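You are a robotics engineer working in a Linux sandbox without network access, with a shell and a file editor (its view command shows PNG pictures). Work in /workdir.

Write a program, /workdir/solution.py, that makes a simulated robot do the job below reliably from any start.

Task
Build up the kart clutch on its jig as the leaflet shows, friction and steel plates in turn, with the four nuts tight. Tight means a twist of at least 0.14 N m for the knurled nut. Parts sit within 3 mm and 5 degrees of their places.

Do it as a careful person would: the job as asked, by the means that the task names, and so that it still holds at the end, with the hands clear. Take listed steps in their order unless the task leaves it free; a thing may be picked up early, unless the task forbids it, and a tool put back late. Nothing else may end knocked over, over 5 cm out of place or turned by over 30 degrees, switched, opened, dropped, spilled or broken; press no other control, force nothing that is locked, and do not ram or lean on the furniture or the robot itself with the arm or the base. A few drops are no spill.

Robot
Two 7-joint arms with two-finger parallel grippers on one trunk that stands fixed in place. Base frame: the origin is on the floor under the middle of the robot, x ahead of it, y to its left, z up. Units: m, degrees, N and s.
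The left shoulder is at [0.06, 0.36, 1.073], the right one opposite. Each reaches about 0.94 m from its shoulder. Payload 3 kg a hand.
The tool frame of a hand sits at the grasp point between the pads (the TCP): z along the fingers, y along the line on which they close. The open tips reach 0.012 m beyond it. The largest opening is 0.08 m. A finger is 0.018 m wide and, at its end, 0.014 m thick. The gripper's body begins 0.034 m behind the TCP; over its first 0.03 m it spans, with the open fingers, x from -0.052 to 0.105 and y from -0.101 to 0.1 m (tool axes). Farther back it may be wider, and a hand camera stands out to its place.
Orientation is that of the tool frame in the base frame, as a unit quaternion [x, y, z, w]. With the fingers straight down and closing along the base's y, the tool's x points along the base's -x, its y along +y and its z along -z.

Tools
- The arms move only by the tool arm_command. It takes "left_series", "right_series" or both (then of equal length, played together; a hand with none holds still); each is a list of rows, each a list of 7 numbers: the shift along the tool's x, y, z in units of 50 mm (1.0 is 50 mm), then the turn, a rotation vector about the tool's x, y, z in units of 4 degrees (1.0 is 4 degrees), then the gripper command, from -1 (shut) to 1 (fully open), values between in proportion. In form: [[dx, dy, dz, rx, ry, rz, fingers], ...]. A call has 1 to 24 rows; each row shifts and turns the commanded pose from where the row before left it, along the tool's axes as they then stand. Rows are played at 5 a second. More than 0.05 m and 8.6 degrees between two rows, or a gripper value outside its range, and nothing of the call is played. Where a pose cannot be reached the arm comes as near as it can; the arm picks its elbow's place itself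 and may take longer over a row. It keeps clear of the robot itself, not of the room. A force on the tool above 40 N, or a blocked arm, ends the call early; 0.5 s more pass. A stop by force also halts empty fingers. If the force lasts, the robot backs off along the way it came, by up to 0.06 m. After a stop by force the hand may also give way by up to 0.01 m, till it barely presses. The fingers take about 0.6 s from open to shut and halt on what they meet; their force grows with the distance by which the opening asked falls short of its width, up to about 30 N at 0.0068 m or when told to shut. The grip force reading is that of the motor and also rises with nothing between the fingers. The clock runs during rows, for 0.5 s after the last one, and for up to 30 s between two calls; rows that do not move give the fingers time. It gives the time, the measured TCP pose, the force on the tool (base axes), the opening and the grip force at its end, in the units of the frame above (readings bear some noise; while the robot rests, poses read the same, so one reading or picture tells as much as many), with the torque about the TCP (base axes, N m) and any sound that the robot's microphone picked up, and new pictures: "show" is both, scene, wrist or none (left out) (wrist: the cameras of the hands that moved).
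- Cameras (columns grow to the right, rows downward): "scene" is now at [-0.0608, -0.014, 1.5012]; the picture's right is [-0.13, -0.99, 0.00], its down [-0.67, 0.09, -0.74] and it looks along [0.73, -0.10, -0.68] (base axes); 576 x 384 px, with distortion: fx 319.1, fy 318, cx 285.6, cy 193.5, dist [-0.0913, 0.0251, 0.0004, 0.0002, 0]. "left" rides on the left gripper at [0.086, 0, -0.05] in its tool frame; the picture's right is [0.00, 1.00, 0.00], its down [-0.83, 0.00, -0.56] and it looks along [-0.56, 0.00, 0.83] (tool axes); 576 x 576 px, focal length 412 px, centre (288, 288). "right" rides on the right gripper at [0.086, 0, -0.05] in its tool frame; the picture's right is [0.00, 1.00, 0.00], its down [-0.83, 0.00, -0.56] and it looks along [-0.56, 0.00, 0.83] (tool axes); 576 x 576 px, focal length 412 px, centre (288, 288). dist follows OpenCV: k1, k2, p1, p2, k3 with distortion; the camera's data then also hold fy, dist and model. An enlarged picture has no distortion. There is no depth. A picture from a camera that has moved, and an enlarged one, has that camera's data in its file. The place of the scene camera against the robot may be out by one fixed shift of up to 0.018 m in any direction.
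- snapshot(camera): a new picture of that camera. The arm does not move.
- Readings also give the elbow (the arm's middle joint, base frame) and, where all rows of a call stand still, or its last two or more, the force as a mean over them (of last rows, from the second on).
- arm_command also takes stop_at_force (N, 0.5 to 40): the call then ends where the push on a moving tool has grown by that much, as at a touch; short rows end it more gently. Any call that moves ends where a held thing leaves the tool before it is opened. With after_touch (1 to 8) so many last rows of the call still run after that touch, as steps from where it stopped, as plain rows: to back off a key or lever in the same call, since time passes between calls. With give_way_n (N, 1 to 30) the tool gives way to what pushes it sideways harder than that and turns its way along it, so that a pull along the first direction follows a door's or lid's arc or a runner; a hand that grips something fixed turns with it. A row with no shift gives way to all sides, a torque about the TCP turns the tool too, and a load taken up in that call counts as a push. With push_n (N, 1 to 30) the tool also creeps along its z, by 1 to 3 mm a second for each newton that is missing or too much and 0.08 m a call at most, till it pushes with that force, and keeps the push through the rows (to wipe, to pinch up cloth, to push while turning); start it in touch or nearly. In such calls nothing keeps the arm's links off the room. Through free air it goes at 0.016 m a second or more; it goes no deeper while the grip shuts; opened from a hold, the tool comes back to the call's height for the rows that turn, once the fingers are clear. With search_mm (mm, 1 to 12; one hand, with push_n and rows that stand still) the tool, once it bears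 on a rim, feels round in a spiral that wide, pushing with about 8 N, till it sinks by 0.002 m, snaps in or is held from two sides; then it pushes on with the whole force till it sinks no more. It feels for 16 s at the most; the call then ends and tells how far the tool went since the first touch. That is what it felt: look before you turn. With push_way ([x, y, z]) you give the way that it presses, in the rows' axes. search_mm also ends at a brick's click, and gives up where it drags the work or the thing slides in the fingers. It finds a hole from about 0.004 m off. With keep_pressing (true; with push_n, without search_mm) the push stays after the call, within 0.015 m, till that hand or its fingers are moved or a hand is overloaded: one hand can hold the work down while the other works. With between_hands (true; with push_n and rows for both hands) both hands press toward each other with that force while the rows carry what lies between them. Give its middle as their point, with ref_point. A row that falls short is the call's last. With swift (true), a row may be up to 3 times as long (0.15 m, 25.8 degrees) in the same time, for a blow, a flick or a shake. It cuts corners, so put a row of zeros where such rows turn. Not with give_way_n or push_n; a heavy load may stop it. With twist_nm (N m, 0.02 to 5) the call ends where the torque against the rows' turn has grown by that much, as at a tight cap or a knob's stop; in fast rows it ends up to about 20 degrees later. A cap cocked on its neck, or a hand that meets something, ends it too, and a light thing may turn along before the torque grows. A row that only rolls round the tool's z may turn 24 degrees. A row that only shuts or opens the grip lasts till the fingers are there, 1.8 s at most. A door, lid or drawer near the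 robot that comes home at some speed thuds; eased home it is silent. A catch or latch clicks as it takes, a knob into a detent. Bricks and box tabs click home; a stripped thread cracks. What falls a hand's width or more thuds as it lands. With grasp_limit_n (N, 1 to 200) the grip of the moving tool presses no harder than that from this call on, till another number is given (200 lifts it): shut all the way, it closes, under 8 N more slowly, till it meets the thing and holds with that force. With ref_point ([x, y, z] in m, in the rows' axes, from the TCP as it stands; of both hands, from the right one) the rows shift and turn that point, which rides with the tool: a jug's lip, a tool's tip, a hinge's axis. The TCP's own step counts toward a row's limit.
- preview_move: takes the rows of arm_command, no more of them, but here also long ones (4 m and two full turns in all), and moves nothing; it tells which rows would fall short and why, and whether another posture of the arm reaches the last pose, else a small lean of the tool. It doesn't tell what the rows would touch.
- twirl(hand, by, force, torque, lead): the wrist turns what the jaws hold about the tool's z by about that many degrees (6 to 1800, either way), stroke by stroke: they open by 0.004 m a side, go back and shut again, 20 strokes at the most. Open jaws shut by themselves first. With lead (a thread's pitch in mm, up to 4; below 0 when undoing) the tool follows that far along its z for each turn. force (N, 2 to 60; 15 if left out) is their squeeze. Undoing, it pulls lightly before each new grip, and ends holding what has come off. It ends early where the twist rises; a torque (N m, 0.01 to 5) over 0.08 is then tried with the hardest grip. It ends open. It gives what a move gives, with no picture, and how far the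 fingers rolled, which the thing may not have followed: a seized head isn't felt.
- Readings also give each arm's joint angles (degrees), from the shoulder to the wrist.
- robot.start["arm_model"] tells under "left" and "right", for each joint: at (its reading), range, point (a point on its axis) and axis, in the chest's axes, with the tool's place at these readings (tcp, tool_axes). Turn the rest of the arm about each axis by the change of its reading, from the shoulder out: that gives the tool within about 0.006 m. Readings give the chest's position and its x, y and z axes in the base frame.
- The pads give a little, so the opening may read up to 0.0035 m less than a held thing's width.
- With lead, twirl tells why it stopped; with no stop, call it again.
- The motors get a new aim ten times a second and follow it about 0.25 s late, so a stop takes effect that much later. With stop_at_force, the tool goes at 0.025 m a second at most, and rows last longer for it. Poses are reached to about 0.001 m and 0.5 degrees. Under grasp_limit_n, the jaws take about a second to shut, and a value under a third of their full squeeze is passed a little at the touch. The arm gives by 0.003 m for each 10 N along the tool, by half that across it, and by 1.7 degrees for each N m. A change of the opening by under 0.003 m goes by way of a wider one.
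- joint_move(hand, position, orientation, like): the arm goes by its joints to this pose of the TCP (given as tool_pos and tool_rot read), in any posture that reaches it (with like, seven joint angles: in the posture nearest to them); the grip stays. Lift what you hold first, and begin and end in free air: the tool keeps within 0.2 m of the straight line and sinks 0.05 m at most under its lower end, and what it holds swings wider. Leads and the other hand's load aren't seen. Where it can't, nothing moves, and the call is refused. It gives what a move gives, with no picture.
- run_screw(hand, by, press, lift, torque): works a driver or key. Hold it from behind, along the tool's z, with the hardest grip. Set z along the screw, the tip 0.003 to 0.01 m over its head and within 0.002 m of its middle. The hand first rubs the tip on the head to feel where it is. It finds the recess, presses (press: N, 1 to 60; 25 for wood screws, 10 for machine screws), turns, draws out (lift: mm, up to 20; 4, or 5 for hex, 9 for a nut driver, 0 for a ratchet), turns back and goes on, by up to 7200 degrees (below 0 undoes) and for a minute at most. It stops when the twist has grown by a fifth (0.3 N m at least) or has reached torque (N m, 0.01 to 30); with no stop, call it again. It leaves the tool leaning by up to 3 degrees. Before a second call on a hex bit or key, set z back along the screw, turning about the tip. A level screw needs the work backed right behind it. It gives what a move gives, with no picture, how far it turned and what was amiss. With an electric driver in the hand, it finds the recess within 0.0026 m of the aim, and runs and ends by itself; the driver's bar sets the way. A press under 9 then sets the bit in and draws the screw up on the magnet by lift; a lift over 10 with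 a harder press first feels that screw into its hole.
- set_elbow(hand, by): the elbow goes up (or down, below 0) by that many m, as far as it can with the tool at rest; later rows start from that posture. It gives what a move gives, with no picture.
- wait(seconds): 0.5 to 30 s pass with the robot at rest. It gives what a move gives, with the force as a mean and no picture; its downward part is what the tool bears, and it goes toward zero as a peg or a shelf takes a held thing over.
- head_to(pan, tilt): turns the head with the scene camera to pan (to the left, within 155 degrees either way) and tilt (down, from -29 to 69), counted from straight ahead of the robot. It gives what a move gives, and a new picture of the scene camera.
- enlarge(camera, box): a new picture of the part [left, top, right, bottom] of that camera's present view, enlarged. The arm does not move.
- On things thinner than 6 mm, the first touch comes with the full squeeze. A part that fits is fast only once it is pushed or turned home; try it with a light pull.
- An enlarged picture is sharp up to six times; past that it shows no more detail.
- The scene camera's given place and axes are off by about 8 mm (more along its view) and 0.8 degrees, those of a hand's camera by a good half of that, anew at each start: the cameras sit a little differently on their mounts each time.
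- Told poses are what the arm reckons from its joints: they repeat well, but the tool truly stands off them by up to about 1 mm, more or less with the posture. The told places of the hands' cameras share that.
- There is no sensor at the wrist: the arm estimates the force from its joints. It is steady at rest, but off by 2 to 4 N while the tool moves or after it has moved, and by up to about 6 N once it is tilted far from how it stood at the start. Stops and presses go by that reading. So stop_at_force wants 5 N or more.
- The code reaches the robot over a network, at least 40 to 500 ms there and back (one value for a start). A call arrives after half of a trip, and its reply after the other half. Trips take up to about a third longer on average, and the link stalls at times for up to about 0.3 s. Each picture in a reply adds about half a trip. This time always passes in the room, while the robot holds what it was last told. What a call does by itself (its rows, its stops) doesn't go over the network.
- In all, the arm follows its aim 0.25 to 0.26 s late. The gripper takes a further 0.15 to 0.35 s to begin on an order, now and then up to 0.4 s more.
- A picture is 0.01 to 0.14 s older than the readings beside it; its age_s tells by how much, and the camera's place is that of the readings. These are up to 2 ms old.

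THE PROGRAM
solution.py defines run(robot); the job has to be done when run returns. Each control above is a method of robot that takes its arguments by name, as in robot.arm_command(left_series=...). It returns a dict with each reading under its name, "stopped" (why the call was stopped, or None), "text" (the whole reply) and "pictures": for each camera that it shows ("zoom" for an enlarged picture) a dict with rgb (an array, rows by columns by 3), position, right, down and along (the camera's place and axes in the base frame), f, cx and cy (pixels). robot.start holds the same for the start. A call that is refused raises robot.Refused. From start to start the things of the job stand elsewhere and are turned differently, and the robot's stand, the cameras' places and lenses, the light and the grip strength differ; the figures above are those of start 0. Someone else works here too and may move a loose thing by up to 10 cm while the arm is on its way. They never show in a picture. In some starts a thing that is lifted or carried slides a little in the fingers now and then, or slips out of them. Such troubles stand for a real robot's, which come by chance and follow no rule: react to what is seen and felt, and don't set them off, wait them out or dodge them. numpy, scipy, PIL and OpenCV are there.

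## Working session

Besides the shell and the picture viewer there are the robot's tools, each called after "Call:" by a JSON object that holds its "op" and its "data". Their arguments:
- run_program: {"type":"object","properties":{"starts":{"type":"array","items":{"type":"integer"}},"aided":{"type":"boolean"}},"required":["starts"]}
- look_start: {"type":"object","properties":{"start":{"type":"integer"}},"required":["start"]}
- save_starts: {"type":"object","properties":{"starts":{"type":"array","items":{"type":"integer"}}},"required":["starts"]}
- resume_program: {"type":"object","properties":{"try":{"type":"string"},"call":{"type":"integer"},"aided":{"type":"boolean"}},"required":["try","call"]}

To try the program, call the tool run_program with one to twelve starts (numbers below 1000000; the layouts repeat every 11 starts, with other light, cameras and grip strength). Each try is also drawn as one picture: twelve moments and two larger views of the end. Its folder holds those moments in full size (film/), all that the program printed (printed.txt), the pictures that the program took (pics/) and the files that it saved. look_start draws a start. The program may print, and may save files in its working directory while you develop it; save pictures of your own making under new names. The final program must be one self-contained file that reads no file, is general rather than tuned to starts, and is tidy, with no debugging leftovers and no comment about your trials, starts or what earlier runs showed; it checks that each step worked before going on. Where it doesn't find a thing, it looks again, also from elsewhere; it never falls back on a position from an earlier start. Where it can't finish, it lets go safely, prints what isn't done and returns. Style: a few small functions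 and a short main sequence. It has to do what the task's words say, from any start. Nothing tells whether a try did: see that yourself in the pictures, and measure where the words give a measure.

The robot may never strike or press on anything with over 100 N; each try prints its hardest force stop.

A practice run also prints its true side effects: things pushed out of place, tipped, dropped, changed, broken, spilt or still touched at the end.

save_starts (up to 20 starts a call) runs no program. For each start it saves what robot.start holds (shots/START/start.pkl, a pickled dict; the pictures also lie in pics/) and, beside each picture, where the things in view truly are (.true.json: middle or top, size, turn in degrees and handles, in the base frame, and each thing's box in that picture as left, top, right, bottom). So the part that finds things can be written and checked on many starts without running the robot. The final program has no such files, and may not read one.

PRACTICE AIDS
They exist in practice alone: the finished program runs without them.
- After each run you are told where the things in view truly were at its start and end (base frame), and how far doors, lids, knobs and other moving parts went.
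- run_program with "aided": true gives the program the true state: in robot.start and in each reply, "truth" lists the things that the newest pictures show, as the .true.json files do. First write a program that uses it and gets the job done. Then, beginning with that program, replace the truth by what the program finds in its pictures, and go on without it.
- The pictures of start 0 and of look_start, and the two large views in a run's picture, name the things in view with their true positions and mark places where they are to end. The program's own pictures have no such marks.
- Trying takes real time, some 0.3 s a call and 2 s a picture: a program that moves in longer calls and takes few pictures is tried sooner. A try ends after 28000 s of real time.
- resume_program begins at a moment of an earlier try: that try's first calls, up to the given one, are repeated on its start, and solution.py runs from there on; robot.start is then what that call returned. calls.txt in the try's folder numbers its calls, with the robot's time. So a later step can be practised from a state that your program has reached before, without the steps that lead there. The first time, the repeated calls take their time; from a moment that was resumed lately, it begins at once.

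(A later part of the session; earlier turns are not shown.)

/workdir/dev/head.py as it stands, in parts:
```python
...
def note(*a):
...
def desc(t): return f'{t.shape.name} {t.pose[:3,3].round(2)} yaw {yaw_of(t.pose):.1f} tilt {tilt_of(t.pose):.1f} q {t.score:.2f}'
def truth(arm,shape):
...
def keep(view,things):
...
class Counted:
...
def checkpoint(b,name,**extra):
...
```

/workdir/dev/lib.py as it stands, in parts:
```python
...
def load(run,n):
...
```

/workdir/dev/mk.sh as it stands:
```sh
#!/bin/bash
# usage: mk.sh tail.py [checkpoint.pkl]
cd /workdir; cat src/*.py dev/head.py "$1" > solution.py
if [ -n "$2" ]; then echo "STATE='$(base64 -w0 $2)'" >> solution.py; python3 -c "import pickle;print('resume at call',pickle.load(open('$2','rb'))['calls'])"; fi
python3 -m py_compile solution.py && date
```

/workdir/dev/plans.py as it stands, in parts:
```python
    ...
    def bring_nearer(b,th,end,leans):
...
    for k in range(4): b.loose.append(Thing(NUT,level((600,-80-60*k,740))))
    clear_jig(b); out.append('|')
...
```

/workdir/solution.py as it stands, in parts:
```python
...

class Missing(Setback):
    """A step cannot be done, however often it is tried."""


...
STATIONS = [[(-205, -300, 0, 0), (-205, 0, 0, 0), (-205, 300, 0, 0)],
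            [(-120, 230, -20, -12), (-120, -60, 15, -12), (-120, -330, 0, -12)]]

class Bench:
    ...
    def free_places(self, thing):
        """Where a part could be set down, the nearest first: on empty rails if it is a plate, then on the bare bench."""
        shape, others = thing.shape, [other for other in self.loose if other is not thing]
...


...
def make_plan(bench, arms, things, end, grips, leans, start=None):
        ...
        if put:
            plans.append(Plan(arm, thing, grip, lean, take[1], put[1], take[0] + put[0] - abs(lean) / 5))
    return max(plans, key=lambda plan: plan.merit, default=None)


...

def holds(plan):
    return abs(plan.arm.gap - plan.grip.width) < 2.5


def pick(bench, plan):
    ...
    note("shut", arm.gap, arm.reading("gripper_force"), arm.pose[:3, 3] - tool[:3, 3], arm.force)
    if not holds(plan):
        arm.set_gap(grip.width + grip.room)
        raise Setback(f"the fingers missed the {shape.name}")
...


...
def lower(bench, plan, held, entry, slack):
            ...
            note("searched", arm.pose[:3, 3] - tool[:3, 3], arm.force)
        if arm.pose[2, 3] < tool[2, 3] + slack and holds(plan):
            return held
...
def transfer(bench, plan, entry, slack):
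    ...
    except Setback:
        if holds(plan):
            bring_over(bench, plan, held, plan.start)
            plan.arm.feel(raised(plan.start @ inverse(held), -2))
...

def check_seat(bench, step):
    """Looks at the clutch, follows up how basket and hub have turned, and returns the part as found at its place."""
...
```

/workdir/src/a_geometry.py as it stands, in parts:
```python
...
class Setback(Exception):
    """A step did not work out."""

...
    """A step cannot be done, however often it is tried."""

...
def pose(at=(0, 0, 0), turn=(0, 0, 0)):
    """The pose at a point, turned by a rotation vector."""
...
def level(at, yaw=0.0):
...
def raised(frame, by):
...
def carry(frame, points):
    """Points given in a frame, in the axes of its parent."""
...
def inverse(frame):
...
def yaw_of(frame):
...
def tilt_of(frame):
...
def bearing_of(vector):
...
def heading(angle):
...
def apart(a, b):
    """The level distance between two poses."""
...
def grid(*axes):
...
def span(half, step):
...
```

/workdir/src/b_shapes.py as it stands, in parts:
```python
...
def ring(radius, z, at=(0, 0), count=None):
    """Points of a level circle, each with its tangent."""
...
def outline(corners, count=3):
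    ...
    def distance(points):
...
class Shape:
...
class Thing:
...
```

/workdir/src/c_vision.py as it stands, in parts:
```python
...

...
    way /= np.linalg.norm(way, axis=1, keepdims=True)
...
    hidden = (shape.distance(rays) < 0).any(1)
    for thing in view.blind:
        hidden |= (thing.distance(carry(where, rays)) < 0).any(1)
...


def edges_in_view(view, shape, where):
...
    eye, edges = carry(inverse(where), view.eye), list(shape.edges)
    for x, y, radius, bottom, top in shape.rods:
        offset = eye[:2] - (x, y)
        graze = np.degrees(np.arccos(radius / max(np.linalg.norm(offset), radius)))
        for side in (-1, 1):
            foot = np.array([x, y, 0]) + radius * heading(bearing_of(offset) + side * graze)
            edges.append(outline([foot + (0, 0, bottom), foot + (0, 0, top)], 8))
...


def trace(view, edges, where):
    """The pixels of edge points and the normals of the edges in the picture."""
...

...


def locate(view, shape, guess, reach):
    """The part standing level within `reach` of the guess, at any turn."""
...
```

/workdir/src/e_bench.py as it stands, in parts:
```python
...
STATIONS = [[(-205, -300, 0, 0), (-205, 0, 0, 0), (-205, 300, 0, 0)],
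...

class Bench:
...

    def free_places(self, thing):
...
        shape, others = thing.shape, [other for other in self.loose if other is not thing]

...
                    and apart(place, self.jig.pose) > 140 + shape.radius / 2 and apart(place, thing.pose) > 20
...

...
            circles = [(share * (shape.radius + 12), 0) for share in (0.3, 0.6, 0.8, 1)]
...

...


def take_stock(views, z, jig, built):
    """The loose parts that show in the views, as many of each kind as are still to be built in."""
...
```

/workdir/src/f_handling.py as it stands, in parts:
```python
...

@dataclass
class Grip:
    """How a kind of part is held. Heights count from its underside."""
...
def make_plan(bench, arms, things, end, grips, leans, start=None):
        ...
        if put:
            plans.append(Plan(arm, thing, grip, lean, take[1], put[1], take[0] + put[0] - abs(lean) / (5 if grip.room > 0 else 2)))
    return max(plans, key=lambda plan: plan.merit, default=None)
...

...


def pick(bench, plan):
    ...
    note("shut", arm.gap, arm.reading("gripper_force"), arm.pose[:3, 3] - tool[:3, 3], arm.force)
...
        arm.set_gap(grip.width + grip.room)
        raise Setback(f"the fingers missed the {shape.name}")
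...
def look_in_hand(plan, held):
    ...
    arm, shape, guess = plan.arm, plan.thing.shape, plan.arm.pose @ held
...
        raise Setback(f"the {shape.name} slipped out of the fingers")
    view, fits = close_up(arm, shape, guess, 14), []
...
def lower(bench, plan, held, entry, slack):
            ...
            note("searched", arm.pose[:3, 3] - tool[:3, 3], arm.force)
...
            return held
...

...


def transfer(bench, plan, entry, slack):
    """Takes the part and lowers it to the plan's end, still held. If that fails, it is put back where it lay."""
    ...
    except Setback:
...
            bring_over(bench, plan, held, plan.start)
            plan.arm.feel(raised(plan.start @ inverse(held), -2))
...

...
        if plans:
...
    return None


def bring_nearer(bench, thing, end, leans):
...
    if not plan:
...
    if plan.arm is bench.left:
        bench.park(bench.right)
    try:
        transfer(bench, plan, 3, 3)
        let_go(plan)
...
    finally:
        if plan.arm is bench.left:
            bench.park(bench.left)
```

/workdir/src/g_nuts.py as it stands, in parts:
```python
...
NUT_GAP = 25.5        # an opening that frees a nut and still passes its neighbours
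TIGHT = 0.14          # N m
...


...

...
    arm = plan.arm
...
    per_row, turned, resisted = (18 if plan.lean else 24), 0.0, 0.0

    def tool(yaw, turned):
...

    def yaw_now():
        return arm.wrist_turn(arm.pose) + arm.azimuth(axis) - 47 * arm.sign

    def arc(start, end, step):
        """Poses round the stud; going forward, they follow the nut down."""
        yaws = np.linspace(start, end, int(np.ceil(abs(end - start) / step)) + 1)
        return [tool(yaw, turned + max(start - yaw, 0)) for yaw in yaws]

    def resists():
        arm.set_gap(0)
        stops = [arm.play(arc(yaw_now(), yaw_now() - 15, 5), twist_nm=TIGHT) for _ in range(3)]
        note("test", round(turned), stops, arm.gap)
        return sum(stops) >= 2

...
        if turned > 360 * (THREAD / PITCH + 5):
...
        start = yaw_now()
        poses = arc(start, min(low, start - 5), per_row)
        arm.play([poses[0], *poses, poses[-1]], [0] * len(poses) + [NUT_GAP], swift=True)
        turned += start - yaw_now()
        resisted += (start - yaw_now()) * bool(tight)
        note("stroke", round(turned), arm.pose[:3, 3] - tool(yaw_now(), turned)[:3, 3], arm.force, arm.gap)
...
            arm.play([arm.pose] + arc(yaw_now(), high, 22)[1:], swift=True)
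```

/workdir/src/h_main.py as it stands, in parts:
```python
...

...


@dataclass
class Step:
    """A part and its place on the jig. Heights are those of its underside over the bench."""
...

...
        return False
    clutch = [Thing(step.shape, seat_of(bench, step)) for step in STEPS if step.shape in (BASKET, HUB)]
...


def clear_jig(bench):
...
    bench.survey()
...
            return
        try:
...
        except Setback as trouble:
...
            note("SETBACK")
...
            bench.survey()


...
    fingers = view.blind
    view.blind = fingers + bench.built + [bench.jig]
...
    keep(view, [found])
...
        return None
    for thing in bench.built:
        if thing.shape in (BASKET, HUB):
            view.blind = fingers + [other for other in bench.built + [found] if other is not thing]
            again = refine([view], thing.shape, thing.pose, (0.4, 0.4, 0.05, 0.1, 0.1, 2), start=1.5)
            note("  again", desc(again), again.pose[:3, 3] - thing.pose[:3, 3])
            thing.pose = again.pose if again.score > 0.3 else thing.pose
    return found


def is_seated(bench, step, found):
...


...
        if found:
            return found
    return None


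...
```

```bash
cd /workdir && cat > dev/ed.py <<'E'
def sub(f,a,b):
    f='/workdir/src/'+f; s=open(f).read(); assert s.count(a)==1,(f,a,s.count(a)); open(f,'w').write(s.replace(a,b))
def between(f,a,b,new):
    f='/workdir/src/'+f; s=open(f).read(); i=s.index(a); j=s.index(b,i+1) if b else len(s); open(f,'w').write(s[:i]+new+s[j:])
E
python3 - <<'E'
exec(open('/workdir/dev/ed.py').read())
# vision
between('c_vision.py','def edges_in_view','def trace','''def unhidden(view, shape, where, points):
    """Those of a part's points, given in its own frame, that nothing hides."""
    way = carry(inverse(where), view.eye) - points[:, :3]
    way /= np.linalg.norm(way, axis=1, keepdims=True)
    rays = points[:, None, :3] + way[:, None] * np.r_[1:12:1.0, 12:90:2.0, 90:170:6.0][:, None]
    hidden = (shape.distance(rays) < 0).any(1)
    for thing in view.blind:
        hidden |= (thing.distance(carry(where, rays)) < 0).any(1)
    return points[~hidden]


def edges_in_view(view, shape, where):
    """The edge points that show of a part at a pose, with the outlines of its rods."""
    eye, edges = carry(inverse(where), view.eye), list(shape.edges)
    for x, y, radius, bottom, top in shape.rods:
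        offset = eye[:2] - (x, y)
        graze = np.degrees(np.arccos(radius / max(np.linalg.norm(offset), radius)))
        for side in (-1, 1):
            foot = np.array([x, y, 0]) + radius * heading(bearing_of(offset) + side * graze)
            edges.append(outline([foot + (0, 0, bottom), foot + (0, 0, top)], 8))
    return unhidden(view, shape, where, np.vstack(edges))


''')
sub('c_vision.py','def locate(','''def shows_colour(view, thing):
    """Whether the face of a part has the colour of its kind."""
    face = unhidden(view, thing.shape, thing.pose, ring(*thing.shape.face, count=50))[:, :3]
    return len(face) > 2 and colour_mask(sample(view.rgb, view.project(carry(thing.pose, face))), thing.shape.colour).mean() > 0.6


def locate(''')
# bench
sub('e_bench.py','[(-120, 230, -20, -12), (-120, -60, 15, -12), (-120, -330, 0, -12)]]','[(-170, 170, 50, -8), (-130, -90, -40, -8), (-130, -330, 35, -8)]]')
between('e_bench.py','    def free_places','def take_stock','''    def free_places(self, thing):
        """Where a part could be set down, the nearest first: on empty rails if it is a plate, then on the bare bench."""
        shape, others = thing.shape, [other for other in self.loose if other is not thing]

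        def free(place):
            return (np.linalg.norm(place[:2, 3] - self.right.shoulder[:2]) < 785
                    and apart(place, self.jig.pose) > 140 + shape.radius / 2 and apart(place, thing.pose) > 20
                    and all(apart(place, other.pose) > shape.radius + other.shape.radius + 18 for other in others))

        def bare(place):
            circles = [(share * (shape.radius + 12), 0) for share in (0.3, 0.6, 0.8, 1)]
            return all(colour_share(self.view_of(place), "bench", place[:3, 3], circle)[0] > 0.9 for circle in circles)

        rails = [raised(stand.pose, RAILS.height) for stand in self.stands if stand.shape is RAILS and shape.stand > 10]
        spots = [level(at, yaw_of(thing.pose)) for at in grid(span(280, 20), span(440, 20), [0]) + self.jig.pose[:3, 3]]
        spots = sorted(filter(free, spots), key=lambda place: apart(place, thing.pose))
        return list(filter(free, rails)), list(itertools.islice(filter(bare, spots), 30))


''')
sub('e_bench.py','"""Where a part could be set down, the nearest first: on empty rails if it is a plate, then on the bare bench."""','"""Where a part could be set down: the empty rails if it is a plate, and the nearest spots of bare bench."""')
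# handling
sub('f_handling.py','''def holds(plan):
    return abs(plan.arm.gap - plan.grip.width) < 2.5
''','''def holds(arm):
    """Whether something keeps the fingers from going all the way."""
    return 2.5 < arm.gap < 76 and abs(arm.gap - arm.asked_gap) > 2.5
''')
sub('f_handling.py','''    if not holds(plan):
        arm.set_gap(grip.width + grip.room)''','''    if abs(arm.gap - grip.width) > (2.5 if grip.room > 0 else 5):
        arm.set_gap(grip.width + grip.room)''')
sub('f_handling.py','''    if not holds(plan):
        raise Setback(f"the {shape.name} slipped''','''    if not holds(arm):
        raise Setback(f"the {shape.name} slipped''')
sub('f_handling.py','''        if arm.pose[2, 3] < tool[2, 3] + slack and holds(plan):''','''        if arm.pose[2, 3] < tool[2, 3] + slack and holds(arm):''')
sub('f_handling.py','''        if holds(plan):
            bring_over''','''        if holds(plan.arm):
            bring_over''')
sub('f_handling.py','''- abs(lean) / 5))''','''- abs(lean) / (5 if grip.room > 0 else 2)))''')
between('f_handling.py','def bring_nearer',None,'''def relay_plan(bench, thing, end, leans):
    """The best way, with either hand, to a place from where the right hand can build the part in; or None."""
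    grip, arms = GRIPS[thing.shape], [bench.left, bench.right]
    for places in bench.free_places(thing):
        useful = (place for place in places if make_plan(bench, [bench.right], [thing], end, [grip], leans, place))
        plans = (make_plan(bench, arms, [thing], place, FAR_GRIPS.get(thing.shape, [grip]), FAR_LEANS) for place in useful)
        plans = list(itertools.islice(filter(None, plans), 3))
        if plans:
            return max(plans, key=lambda plan: plan.merit - apart(plan.start, plan.end) / 150)
    return None


def bring_nearer(bench, thing, end, leans):
    """Moves a part that the right hand cannot build in from where it lies."""
    plan = relay_plan(bench, thing, end, leans)
    if not plan:
        raise Setback(f"the {thing.shape.name} is out of reach")
    if plan.arm is bench.left:
        bench.park(bench.right)
    try:
        transfer(bench, plan, 3, 3)
        let_go(plan)
        bench.loose.append(Thing(thing.shape, plan.end))
    finally:
        if plan.arm is bench.left:
            bench.park(bench.left)
''')
# nuts
between('g_nuts.py','def screw_down',None,'''def screw_down(plan, axis, seat):
    """Turns a nut that sits on its stud at `axis`, stroke by stroke, until it resists and the pads slide round it."""
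    arm = plan.arm
    low, high = stroke_range(arm, np.r_[axis[:2], seat], plan.lean)
    per_row, turned, resisted = (18 if plan.lean else 24), 0.0, 0.0

    def tool(yaw, turned):
        return level((*axis[:2], max(axis[2] - turned / 360 * PITCH, seat)), yaw) @ plan.grip.tool(plan.lean)

    def yaw_now():
        return arm.wrist_turn(arm.pose) + arm.azimuth(axis) - 47 * arm.sign

    def arc(start, end, step):
        """Poses round the stud; going forward, they follow the nut down."""
        yaws = np.linspace(start, end, int(np.ceil(abs(end - start) / step)) + 1)
        return [tool(yaw, turned + max(start - yaw, 0)) for yaw in yaws]

    def resists():
        arm.set_gap(0)
        stops = [arm.play(arc(yaw_now(), yaw_now() - 15, 5), twist_nm=TIGHT) for _ in range(3)]
        note("test", round(turned), stops, arm.gap)
        return sum(stops) >= 2

    while resisted < OVERTURN:
        if turned > 360 * (THREAD / PITCH + 5):
            raise Setback("a nut does not get tight")
        tight = turned > 360 * THREAD / PITCH + 90 and (resisted or resists())
        start = yaw_now()
        poses = arc(start, min(low, start - 5), per_row)
        arm.play([poses[0], *poses, poses[-1]], [0] * len(poses) + [NUT_GAP], swift=True)
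        turned += start - yaw_now()
        resisted += (start - yaw_now()) * bool(tight)
        note("stroke", round(turned), arm.pose[:3, 3] - tool(yaw_now(), turned)[:3, 3], arm.force, arm.gap)
        if resisted < OVERTURN:
            arm.play([arm.pose] + arc(yaw_now(), high, 22)[1:], swift=True)

''')
sub('g_nuts.py','TIGHT = 0.14          # N m\n','TIGHT = 0.14          # N m\nOVERTURN = 170.0      # how far the hand turns on once the nut resists that much\n')
between('h_main.py','def check_seat(',None,'''def find_on_clutch(bench, step):
    """The part of this step if it shows at or over its seat, else None. Follows up how basket and hub have turned."""
    shape, seat = step.shape, seat_of(bench, step)
    view = bench.right.look(carry(bench.jig.pose, (0, 0, max(step.seat, 45))), 140)
    fingers = view.blind
    view.blind = fingers + bench.built + [bench.jig]
    turns = [(0, 0, yaw) for yaw in ((0, -4, 4) if shape.period else (0,))]
    starts = seat, search(view, shape, raised(seat, 18), (0.8, 0.8, 20), 0.4, turns)
    fits = [refine([view], shape, start, (0.5, 0.5, 2, 1.5, 1.5, 3 * bool(shape.period)), raised(seat, start[2, 3] - seat[2, 3]))
            for start in starts]
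    found = max(fits, key=lambda fit: fit.score + 0.08 * (fit is fits[0]))
    note("seat", desc(found), found.pose[:3, 3] - seat[:3, 3], [round(float(t.score), 2) for t in fits], shows_colour(view, found), truth(bench.right, shape))
    keep(view, [found])
    if found.score < 0.42 or not shows_colour(view, found):
        return None
    for thing in bench.built:
        if thing.shape in (BASKET, HUB):
            view.blind = fingers + [other for other in bench.built + [found] if other is not thing]
            again = refine([view], thing.shape, thing.pose, (0.4, 0.4, 0.05, 0.1, 0.1, 2), start=1.5)
            note("  again", desc(again), again.pose[:3, 3] - thing.pose[:3, 3])
            thing.pose = again.pose if again.score > 0.3 else thing.pose
    return found


def is_seated(bench, step, found):
    return found is not None and abs(found.pose[2, 3] - bench.z - step.seat) < 2.2 and tilt_of(found.pose) < 3


def look_again(bench, step):
    """Looks for the part of this step on the clutch, from two sides."""
    for yaw in (0, 45):
        bench.right.asked_gap = 80
        bench.travel(bench.right, tool_pose(carry(bench.jig.pose, (-15, 0, max(step.seat, 60) + 60)), yaw), settle=2)
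        found = find_on_clutch(bench, step)
        if found:
            return found
    return None


def choose_plan(bench, step, stray):
    """A plan for the part that is stray on the clutch or else for one from the bench, brought nearer if need be."""
    end, leans = goal_of(bench, step)
    for _ in range(3):
        things = [stray] if stray in bench.loose else bench.find(step.shape)
        plan = make_plan(bench, [bench.right], things, end, [GRIPS[step.shape]], leans)
        if plan:
            return plan
        bring_nearer(bench, things[0], end, leans)
    raise Setback(f"the {step.shape.name} is out of reach")


def fit(bench, step, stray):
    """Fetches one part and builds it in."""
    plan, is_nut = choose_plan(bench, step, stray), step.shape is NUT
    if is_nut and plan.thing is stray and stray.pose[2, 3] < plan.end[2, 3] + 1.2:
        held = pick(bench, plan)
    else:
        held = transfer(bench, plan, bench.z + step.entry - plan.end[2, 3], 1.2 if is_nut else 4.5)
    if is_nut:
        screw_down(plan, (plan.arm.pose @ held)[:3, 3], bench.z + step.seat)
    let_go(plan, NUT_GAP if is_nut else None)


def build_in(bench, step):
    """Fits a part and checks it. After a setback it looks where the part has got to and goes on from there."""
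    found = None
    for _ in range(ATTEMPTS):
        finished = step.shape is not NUT
        try:
            fit(bench, step, found)
            finished, found = True, find_on_clutch(bench, step)
            if not is_seated(bench, step, found):
                raise Setback(f"the {step.shape.name} does not show in its seat")
        except Setback as trouble:
            print(f"Looking again, as {trouble}.")
            note("SETBACK")
            back_off(bench.right)
            found = look_again(bench, step)
        if finished and is_seated(bench, step, found):
            return bench.built.append(found)
        bench.survey()
        bench.loose += [found] if found else []
    raise Setback(f"the {step.shape.name} could not be built in")


def run(robot):
    robot = Counted(robot)
    bench = Bench(robot)
    try:
        bench.park(bench.left)
        bench.measure_jig()
        bench.park(bench.right)
        bench.calibrate(bench.left, 1.0)
        bench.park(bench.left)
        clear_jig(bench)
        checkpoint(bench, "0")
        for step in STEPS:
            build_in(bench, step)
            checkpoint(bench, str(len(bench.built)))
        print("The clutch is built up and its four nuts are tight.")
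    except (Setback, Missing, robot.Refused) as trouble:
        print(f"Stopped, as {trouble}. Not done:", ", ".join(step.shape.name for step in STEPS[len(bench.built):]))
    bench.park(bench.right)

''')
between('h_main.py','def clear_jig(','def find_on_clutch','''def crowded(bench, thing):
    """Whether the hand could not get at a small part well once the clutch stands beside it."""
    if thing.shape is SLEEVE or thing.shape.radius > 20 or apart(thing.pose, bench.jig.pose) > 130:
        return False
    clutch = [Thing(step.shape, seat_of(bench, step)) for step in STEPS if step.shape in (BASKET, HUB)]
    takes = [best_turn(bench, bench.right, thing, thing.pose, GRIPS[thing.shape], lean, clutch) for lean in LEANS[:4]]
    return not any(take and take[0] > 8 for take in takes)


def clear_jig(bench):
    """Moves away the parts that stand too close to the jig."""
    bench.survey()
    for _ in range(ATTEMPTS):
        thing = next((thing for thing in bench.loose if crowded(bench, thing)), None)
        if thing is None:
            return
        try:
            bring_nearer(bench, thing, *goal_of(bench, next(step for step in STEPS if step.shape is thing.shape)))
        except Setback as trouble:
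            print(f"Looking again, as {trouble}.")
            note("SETBACK")
            back_off(bench.right)
            bench.survey()


''')
sub('h_main.py','''@dataclass
class Step:''','''ATTEMPTS = 6


@dataclass
class Step:''')
sub('a_geometry.py','''class Missing(Setback):
    """A step cannot be done, however often it is tried."""''','''class Missing(Exception):
    """A step cannot be done, however often it is tried."""''')
sub('f_handling.py','def transfer(','''def back_off(arm):
    """Frees the fingers from whatever they are still on, and rises."""
    if holds(arm):
        arm.set_gap(arm.gap + (5 if arm.asked_gap < arm.gap else -11))
    arm.asked_gap = arm.gap
    arm.move(raised(arm.pose, 30), 100)


def transfer(''')
s=open('/workdir/dev/plans.py').read()
a=s.index("        shape=th.shape\n"); b=s.index("    for k in range(4)")
s=s[:a]+'''        q=relay_plan(b,th,end,leans)
        if not q: out.append(f'<{th.shape.name} NONE>'); b.loose.remove(th); return
        out.append(f'<{th.shape.name[:9]} {q.arm.side[0]}{q.lean}/{q.merit:.0f} d{apart(q.start,q.end):.0f}>'); th.pose=q.end
    b.survey=lambda *a:None
'''+s[b:]
open('/workdir/dev/plans.py','w').write(s)
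E
cat > tmp/st.py <<'E'
exec(open('/workdir/dev/lib.py').read())
class R: pass
r=R(); r.start=pickle.load(open(f'/workdir/shots/1/start.pkl','rb')); b=Bench(r)
for st in STATIONS:
    for x,y,yaw,lean in st:
        t=tool_pose((835+x,-170+y,1000),yaw,lean); print(round(b.right.slack(t)),round(b.right.wrist_turn(t)))
for yaw in (0,45):
    for z in (120,154): t=tool_pose((820,-170,740+z),yaw); print('seat',round(b.right.slack(t)))
E
python3 tmp/st.py; (python3 dev/plans.py 0 1 2 3 4 5 > tmp/p1.txt 2>&1 &  python3 dev/plans.py 6 7 8 9 10 > tmp/p2.txt 2>&1; wait); cat tmp/p1.txt tmp/p2.txt
```

```text
202 -36
182 -65
35 -88
52 -28
111 -96
103 0
seat 17
seat 16
seat 17
seat 16
0 | slee7/23 bask0/24 wash7/21 <clutch hu r-35/13 d117> hub7/21 fric4/18 stee4/18 <friction  l0/24 d161> fric4/18 stee4/18 <friction  l7/20 d206> fric4/18 push4/21 bear7/22 <pressure  l-35/13 d207> pres7/23 spri14/21 spri10/21 spri4/23 spri0/24 nut12/22 nut0/25 nut10/22 nut0/24 8
1 <release b r0/25 d48> | slee7/21 bask0/24 wash7/21 hub18/17 fric4/18 stee4/18 <friction  l0/24 d160> fric4/18 stee4/18 <friction  l7/19 d204> fric4/18 push4/20 bear4/22 <pressure  l28/18 d165> pres7/23 spri14/21 spri10/21 spri4/23 spri0/24 nut12/22 nut0/25 nut10/22 nut0/24 10
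2 <clutch sp r0/25 d77> | slee7/23 bask0/24 wash7/21 <clutch hu r-21/17 d107> hub7/21 fric4/18 stee4/19 fric10/10 stee4/18 <friction  l7/20 d234> fric4/18 push4/21 bear4/18 <pressure  l28/17 d208> pres7/23 spri14/21 spri10/21 spri4/23 spri0/24 nut12/22 nut0/25 nut10/22 nut0/24 10
3 <release b r7/23 d55> | <bronze sl r21/16 d150> slee7/23 bask0/24 wash7/21 hub18/19 fric4/18 stee4/19 fric10/13 stee4/18 <friction  l0/24 d241> fric4/18 push4/21 bear4/22 <pressure  l21/20 d168> pres7/23 spri14/21 spri10/21 spri4/23 spri0/24 nut12/22 nut0/25 nut10/22 nut0/24 10
4 | slee7/23 bask0/24 wash7/21 hub7/21 fric4/18 stee4/19 <friction  l0/24 d160> fric4/18 stee4/18 <friction  l14/14 d217> fric4/18 push7/20 bear4/21 <pressure  l-35/13 d157> pres7/23 spri14/21 spri10/21 spri4/23 spri0/24 nut12/22 nut0/25 nut10/22 nut0/24 7
5 <release b r0/25 d64> | slee7/23 bask0/24 wash7/21 hub7/21 fric4/18 stee4/19 <friction  l0/24 d160> fric4/18 stee4/18 <friction  l7/19 d168> fric4/18 push4/21 bear4/22 <pressure  r28/16 d208> pres7/23 spri14/21 spri10/21 spri4/23 spri0/24 nut12/22 nut0/25 nut10/22 nut0/24 9
6 <clutch sp r0/25 d69> | slee7/23 bask0/24 wash7/21 hub10/20 fric4/18 stee4/19 fric10/11 stee4/18 <friction  l7/19 d239> fric4/18 push4/21 bear4/22 <pressure  l28/19 d200> pres7/23 spri14/21 spri10/21 spri4/23 spri0/24 nut12/22 nut0/25 nut10/22 nut0/23 9
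7 <release b r0/21 d63> | slee7/23 bask0/24 wash7/21 hub18/16 fric4/18 stee4/18 <friction  l0/24 d161> fric4/18 stee4/18 <friction  l7/20 d194> fric4/18 push4/21 bear4/22 <pressure  r28/17 d200> pres7/23 spri14/21 spri10/21 spri4/23 spri0/24 nut12/22 nut0/25 nut10/22 nut0/24 9
8 | slee7/23 bask0/24 wash7/21 hub7/21 fric4/18 stee4/19 fric7/16 stee4/18 <friction  l0/21 d224> fric4/18 push7/20 bear4/22 <pressure  l21/20 d157> pres7/23 spri14/21 spri10/21 spri4/23 spri0/24 nut12/22 nut0/25 nut10/22 nut0/24 7
9 <release b r0/19 d85> | slee7/23 bask0/24 wash7/21 hub7/21 fric4/18 stee4/19 fric7/14 stee4/18 <friction  l0/21 d215> fric4/18 push7/20 bear4/22 <pressure  l-35/14 d191> pres7/23 spri14/21 spri10/21 spri4/23 spri14/21 nut12/22 nut0/25 nut10/22 nut0/24 8
10 <release b r0/24 d92> | slee7/22 bask0/24 wash7/21 <clutch hu r-14/19 d112> hub7/21 fric4/18 stee4/18 fric7/15 stee4/18 <friction  l0/21 d216> fric4/18 push4/21 bear4/22 pres18/18 spri14/21 spri10/21 spri4/23 spri0/24 nut12/22 nut0/25 nut10/22 nut0/23 8
```

```bash
cd /workdir && cat > dev/brief.py <<'E'
import sys,re,glob
for f in sorted(glob.glob(f'/workdir/runs/{sys.argv[1]}*/printed.txt')):
    full=len(sys.argv)>2
    print('==',f.split('/')[-2]); out=[]; odd=False
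    def flush():
        if out and (full or odd): print(' '.join(out))
    for l in open(f):
        m=re.match(r'\[(\d+) (\d+)s w\d+\] (.*)',l); t=m.group(3) if m else l.strip()
        v=re.findall(r'\[([^\]]*)\]',t); q=re.search(r' q (\S+)',t); tl=re.search(r'tilt (\S+)',t)
        if t.startswith('PICK'):
            flush(); odd=False; out=[m.group(1),re.sub(r'knurled |clutch | merit.*|ight|eft| lean','',t[5:])]
        elif t.startswith('hover'):
            d=[float(x) for x in v[1].split()]; out.append('h'+q.group(1)); 
            if float(q.group(1))<0.5 or max(map(abs,d))>3: odd=True; out.append(str(d))
        elif t.startswith('shut'): out.append('gap'+t.split()[1])
        elif t.startswith('in hand'):
            out.append('i'+q.group(1)+' dz'+v[1].split()[2]+' t'+tl.group(1)); odd|=float(q.group(1))<0.45 or abs(float(v[1].split()[2]))>1.8 or float(tl.group(1))>2.5
        elif t.startswith('lowered') or t.startswith('searched'):
            out.append(t[:3].upper()+'('+','.join(v[0].split())+') F'+v[1].split()[2]); odd|=float(v[0].split()[2])>1.9
        elif t.startswith('seat'):
            out.append('s'+q.group(1)+' dz'+v[1].split()[2]+' t'+tl.group(1)); odd|=float(q.group(1))<0.48 or abs(float(v[1].split()[2]))>1.4 or float(tl.group(1))>2 or 'False' in t
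        elif t.startswith('line'): out.append('lu')
        elif t.startswith('test'): out.append('{'+t.split()[1]+''.join(x.strip()[0] for x in v[0].split(','))+'}'); odd|=v[0].count('True')<2
        elif t.startswith(('stroke','CK','  again','calib','jig','SETBACK')): pass
        elif t.startswith('survey'):
            out.append('S'+t.split()[1]); odd|=t.split()[1]!='20'
        elif t.startswith('TEXT'): out.append('TEXT:'+t[-45:]); odd=True
        elif t.startswith('The clutch is'): flush(); out=[]; print('DONE')
        else: out.append('<<'+t[:110]+'>>'); odd=True
    flush()
E
dev/mk.sh /dev/null
```

```text
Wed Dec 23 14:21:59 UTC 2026
```

Call:
{"op": "run_program", "data": {"starts": [11,12,13,14,15,16,17,18,19,20,21,24], "aided": true}}

```text
start 11: the program did not end by itself; ended at 202 s after 81 calls; force stops 0; side effects: none; picture: runs/020_start11/film.png
truly, at the start (base frame, m): bronze sleeve middle [0.738, -0.082, 0.749], turned -93.0 degrees; clutch basket middle [0.856, -0.331, 0.763], turned -112.0 degrees; thrust washer middle [0.723, -0.242, 0.75], turned -93.0 degrees; clutch hub middle [0.95, -0.494, 0.77], turned -79.0 degrees; friction plate middle [0.658, 0.036, 0.754], turned -95.0 degrees; steel plate middle [0.688, -0.361, 0.753], turned -80.0 degrees; friction plate middle [0.672, 0.195, 0.754], turned -95.0 degrees; steel plate middle [0.715, -0.519, 0.753], turned -80.0 degrees; friction plate middle [0.83, 0.15, 0.754], turned -78.0 degrees; pusher middle [0.724, -0.129, 0.758], turned -91.0 degrees; release bearing middle [0.717, -0.178, 0.744], turned -101.0 degrees; pressure plate middle [0.862, -0.006, 0.76], turned -78.0 degrees; clutch spring middle [0.667, -0.059, 0.754], turned -96.0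 degrees; clutch spring middle [0.68, -0.131, 0.754], turned -96.0 degrees; clutch spring middle [0.655, -0.198, 0.754], turned -80.0 degrees; clutch spring middle [0.656, -0.252, 0.754], turned -100.0 degrees
truly, at the end (base frame, m): bronze sleeve middle [0.835, -0.17, 0.771], turned 177.0 degrees; clutch basket middle [0.835, -0.17, 0.785], turned -90.0 degrees; thrust washer middle [0.723, -0.242, 0.75], turned -93.0 degrees; clutch hub middle [0.95, -0.494, 0.77], turned -79.0 degrees; friction plate middle [0.658, 0.036, 0.754], turned -95.0 degrees; steel plate middle [0.688, -0.361, 0.753], turned -80.0 degrees; friction plate middle [0.672, 0.195, 0.754], turned -95.0 degrees; steel plate middle [0.715, -0.519, 0.753], turned -80.0 degrees; friction plate middle [0.83, 0.15, 0.754], turned -78.0 degrees; pusher middle [0.724, -0.129, 0.758], turned -91.0 degrees; release bearing middle [0.717, -0.178, 0.744], turned -101.0 degrees; pressure plate middle [0.862, -0.006, 0.76], turned -78.0 degrees; clutch spring middle [0.667, -0.059, 0.754], turned -96.0 degrees; clutch spring middle [0.68, -0.131, 0.754], turned -96.0 degrees; clutch spring middle [0.655, -0.198, 0.754], turned -80.0 degrees; clutch spring middle [0.656, -0.252, 0.754], turned -100.0 degrees
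0] CK 0
[35 61s w150] PICK bronze sleeve right lean 7 merit 22.69 yaws 90 15
[37 92s w179] hover bronze sleeve [737.69 -80.26 739.14] yaw 90.0 tilt 0.0 q 0.78 [0.37 0.36 0.  ] T[738, -82, 740, 758] y-93.0 t0
[40 99s w186] shut 24.2 33.3 [-0.39 -0.2  -0.05] [-2.6 -0.5  0.1]
Looking again, as the right arm was stopped in row 2 (right hand): the held thing left the tool; the commanded pose is now the measured one.
[42 101s w190] SETBACK
[45 106s w198] seat bronze sleeve [ 834.52 -168.93  760.66] yaw 0.1 tilt 0.0 q 0.16 [-0.01  0.03 -0.48] [0.16, 0.22] False T[736, -82, 740, 758] y-108.0 t0
[47 109s w202] seat bronze sleeve [ 834.58 -169.05  761.07] yaw 0.1 tilt 0.2 q 0.18 [ 0.05 -0.08 -0.07] [0.18, 0.26] False T[736, -82, 740, 758] y-108.0 t0
[53 118s w305] survey 20 [(' plate', 658, 36, 0.71), (' plate', 687, -361, 0.7), (' plate', 671, 196, 0.69), (' plate', 714, -518, 0.67), (' plate', 860, -5, 0.66), ('basket', 855, -329, 0.66), ('ed nut', 591, -104, 0.81), ('ed nut', 598, -265, 0.78), ('ch hub', 949, -493, 0.63), ('ed nut', 612, -185, 0.73), ('ed nut', 637, -129, 0.72), (' plate', 828, 152, 0.55), ('earing', 717, -178, 0.69), ('sleeve', 735, -81, 0.68), ('washer', 723, -242, 0.67), ('spring', 666, -58, 0.66), ('spring', 679, -130, 0.64), ('spring', 655, -251, 0.63), ('spring', 655, -198, 0.63), ('pusher', 723, -128, 0.58)]
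[53 118s w305] PICK bronze sleeve right lean 7 merit 22.69 yaws 90 15
[55 153s w333] hover bronze sleeve [735.58 -80.16 739.14] yaw 90.0 tilt 0.0 q 0.77 [0.33 0.67 0.  ] T[736, -82, 740, 758] y-108.0 t0
[58 159s w340] shut 23.8 32.9 [-0.08 -0.3   0.65] [-2.1  0.4  1.4]
[61 164s w349] in hand bronze sleeve [ 834.25 -167.86  809.05] yaw 15.4 tilt 0.6 q 0.70 [-0.16  0.54 -0.2 ] [-0.29 -0.2   0.  ] T[833, -169, 810, 828] y177.0 t0
[63 169s w357] lowered [1.02 0.35 0.3 ] [1.2 1.4 1.2]
[67 173s w366] seat bronze sleeve [ 834.68 -169.01  761.08] yaw 0.1 tilt 0.1 q 0.70 [ 0.15 -0.04 -0.06] [0.7, 0.7] True T[835, -170, 762, 780] y177.0 t0
[67 173s w366] CK 1
[67 173s w366] PICK clutch basket right lean 0 merit 24.04 yaws -44 -22
[69 177s w372] hover clutch basket [ 856.29 -329.87  739.14] yaw -66.9 tilt 0.0 q 0.72 [ 1.36 -0.39  0.  ] T[856, -331, 740, 787] y-112.0 t0
[72 183s w379] shut 5.8 32.9 [ 0.14  0.1  -0.14] [-1.   0.7  0.4]
[75 187s w390] in hand clutch basket [ 834.42 -168.34  810.54] yaw -44.7 tilt 0.3 q 0.51 [-0.11 -0.03  0.21] [0.03 0.05 0.63] T[835, -169, 811, 858] y-90.0 t0
[77 191s w398] lowered [0.01 0.05 0.4 ] [-1.   0.1 -0.9]

start 12: the program ran to its end; ended at 1276 s after 561 calls; force stops 0; side effects: none; picture: runs/020_start12/film.png
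truly, at the start (base frame, m): bronze sleeve middle [0.756, -0.087, 0.749], turned -73.0 degrees; clutch basket middle [0.87, -0.35, 0.763], turned -84.0 degrees; thrust washer middle [0.732, -0.291, 0.75], turned -90.0 degrees; clutch hub middle [0.865, -0.579, 0.77], turned -93.0 degrees; friction plate middle [0.689, 0.057, 0.754], turned -77.0 degrees; steel plate middle [0.683, -0.403, 0.753], turned -82.0 degrees; friction plate middle [0.654, 0.213, 0.754], turned -77.0 degrees; steel plate middle [0.706, -0.562, 0.753], turned -82.0 degrees; friction plate middle [0.845, 0.188, 0.754], turned -88.0 degrees; pusher middle [0.723, -0.135, 0.758], turned -90.0 degrees; release bearing middle [0.743, -0.225, 0.744], turned -67.0 degrees; pressure plate middle [0.851, 0.028, 0.76], turned -88.0 degrees; clutch spring middle [0.724, -0.042, 0.754], turned -66.0 degrees; clutch spring middle [0.67, -0.117, 0.754], turned -107.0 degrees; clutch spring middle [0.71, -0.086, 0.754], turned -81.0 degrees; clutch spring middle [0.651, -0.158, 0.754], turned -99.0 degrees
truly, at the end (base frame, m): clutch basket middle [0.836, -0.17, 0.785], turned -46.0 degrees; clutch hub middle [0.835, -0.17, 0.813], turned -2.0 degrees; friction plate middle [0.835, -0.17, 0.789], turned -92.0 degrees; friction plate middle [0.835, -0.17, 0.794], turned -92.0 degrees; friction plate middle [0.835, -0.17, 0.799], turned -91.0 degrees; pusher middle [0.835, -0.17, 0.803], turned -107.0 degrees; release bearing middle [0.835, -0.17, 0.809], turned -83.0 degrees; pressure plate middle [0.835, -0.17, 0.809], turned -92.0 degrees; clutch spring middle [0.853, -0.19, 0.82], turned -50.0 degrees; clutch spring middle [0.816, -0.151, 0.82], turned -78.0 degrees; clutch spring middle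 [0.815, -0.189, 0.82], turned -7.0 degrees; clutch spring middle [0.855, -0.152, 0.82], turned -71.0 degrees; knurled nut middle [0.816, -0.15, 0.839], turned -119.0 degrees; knurled nut middle [0.855, -0.152, 0.839], turned -133.0 degrees; knurled nut middle [0.854, -0.19, 0.839], turned -74.0 degrees; knurled nut middle [0.815, -0.189, 0.839], turned -170.0 degrees
[ 0.5  0.1 -0.1] 25.5
[503 1118s w2449] stroke 1876 [ 0.7  -0.05  0.16] [-1.   1.2  1.1] 25.5
[505 1124s w2475] stroke 2013 [-0.01  0.15 -0.56] [-1.9 -1.5  2. ] 25.2
[507 1130s w2499] stroke 2150 [ 0.3  -0.45 -0.08] [ 0.4 -0.3  0.4] 25.2
[509 1136s w2523] stroke 2286 [ 0.5   0.06 -0.58] [-0.8 -1.5  1.6] 25.5
[514 1144s w2559] test 2286 [True, True, True] 20.3
[515 1147s w2576] stroke 2411 [-0.09 -0.04  1.02] [-0.3  0.2  2.4] 25.5
[517 1153s w2599] stroke 2548 [ 0.1   0.05 -0.48] [-1.1 -0.3  1.5] 25.5
[521 1157s w2605] seat knurled nut [ 853.96 -191.75  833.84] yaw -1.8 tilt 0.3 q 0.61 [-0.31 -0.11 -0.27] [0.61, 0.61] True T?
[521 1157s w2605]   again clutch basket [ 835.59 -170.85  762.65] yaw -2.2 tilt 0.1 q 0.72 [ 0.39 -0.15 -0.01]
[521 1157s w2605]   again clutch hub [ 835.33 -171.32  783.17] yaw -2.9 tilt 0.1 q 0.65 [-0.1   0.28 -0.01]
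[521 1157s w2605] CK 19
[521 1157s w2605] PICK knurled nut right lean 0 merit 23.48 yaws 30 42
[524 1165s w2613] hover knurled nut [ 614.27 -105.18  740.3 ] yaw 30.0 tilt 0.0 q 0.58 [0.4  0.36 0.  ] T?
[527 1172s w2619] shut 20.0 40.8 [0.13 0.58 1.  ] [ 0.1  0.7 -0.2]
[530 1176s w2627] in hand knurled nut [ 817.57 -150.11  856.66] yaw 42.4 tilt 1.0 q 0.56 [ 0.36 -0.36  0.46] [0.44 0.99 0.  ] T?
[532 1180s w2635] lowered [ 0.3   0.19 -0.33] [-1.3  0.8  1.7]
[533 1183s w2650] stroke 123 [-0.54  0.61  0.38] [-0.1  0.8  0.1] 25.2
[535 1192s w2694] stroke 411 [ 0.46  0.21 -0.62] [-2.3 -1.   2.3] 25.5
[537 1200s w2742] stroke 700 [ 0.26 -1.09 -0.72] [-1.4 -0.6  0.7] 25.2
[539 1209s w2791] stroke 988 [-0.64  1.11 -0.72] [-0.3  0.7  0.4] 25.5
[541 1218s w2835] stroke 1277 [-0.04 -0.99 -0.92] [ 0.4 -1.6  2.4] 25.2
[543 1226s w2876] stroke 1566 [0.56 0.91 0.29] [-3.6 -1.2  2. ] 25.2
[545 1234s w2920] stroke 1855 [-0.64 -0.19 -0.61] [-0.5  0.5  0.5] 25.7
[547 1243s w2967] stroke 2144 [-0.04  0.01  0.1 ] [-2.1 -0.9 -0.4] 25.2
[549 1251s w3010] stroke 2432 [ 0.26 -0.49 -0.9 ] [-1.5 -1.7 -1. ] 25.5
[554 1260s w3049] test 2432 [True, True, True] 20.0
[555 1265s w3069] stroke 2707 [-0.14  0.91 -0.4 ] [-2.3 -0.5  0.2] 25.5
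[559 1270s w3084] seat knurled nut [ 816.63 -150.92  833.95] yaw -2.9 tilt 0.2 q 0.59 [-0.27 -0.01 -0.16] [0.59, 0.59] True T?
[559 1270s w3084]   again clutch basket [ 835.81 -170.37  762.63] yaw -1.2 tilt 0.1 q 0.67 [ 0.23  0.48 -0.02]
[559 1270s w3084]   again clutch hub [ 835.2  -170.91  783.16] yaw -2.0 tilt 0.1 q 0.62 [-0.12  0.42 -0.01]
[559 1270s w3084] CK 20
The clutch is built up and its four nuts are tight.

start 13: the program ran to its end; ended at 1225 s after 567 calls; force stops 0; side effects: none; picture: runs/020_start13/film.png
truly, at the start (base frame, m): bronze sleeve middle [0.731, -0.071, 0.749], turned -73.0 degrees; clutch basket middle [0.852, -0.343, 0.763], turned -108.0 degrees; thrust washer middle [0.72, -0.24, 0.75], turned -90.0 degrees; clutch hub middle [0.913, -0.535, 0.77], turned -54.0 degrees; friction plate middle [0.652, 0.036, 0.754], turned -96.0 degrees; steel plate middle [0.661, -0.356, 0.753], turned -83.0 degrees; friction plate middle [0.669, 0.196, 0.754], turned -96.0 degrees; steel plate middle [0.68, -0.515, 0.753], turned -83.0 degrees; friction plate middle [0.839, 0.177, 0.754], turned -83.0 degrees; pusher middle [0.713, -0.123, 0.758], turned -90.0 degrees; release bearing middle [0.709, -0.176, 0.744], turned -81.0 degrees; pressure plate middle [0.859, 0.018, 0.76], turned -83.0 degrees; clutch spring middle [0.672, -0.08, 0.754], turned -95.0 degrees; clutch spring middle [0.746, -0.015, 0.754], turned -94.0 degrees; clutch spring middle [0.657, -0.187, 0.754], turned -82.0 degrees; clutch spring middle [0.749, -0.173, 0.754], turned -80.0 degrees
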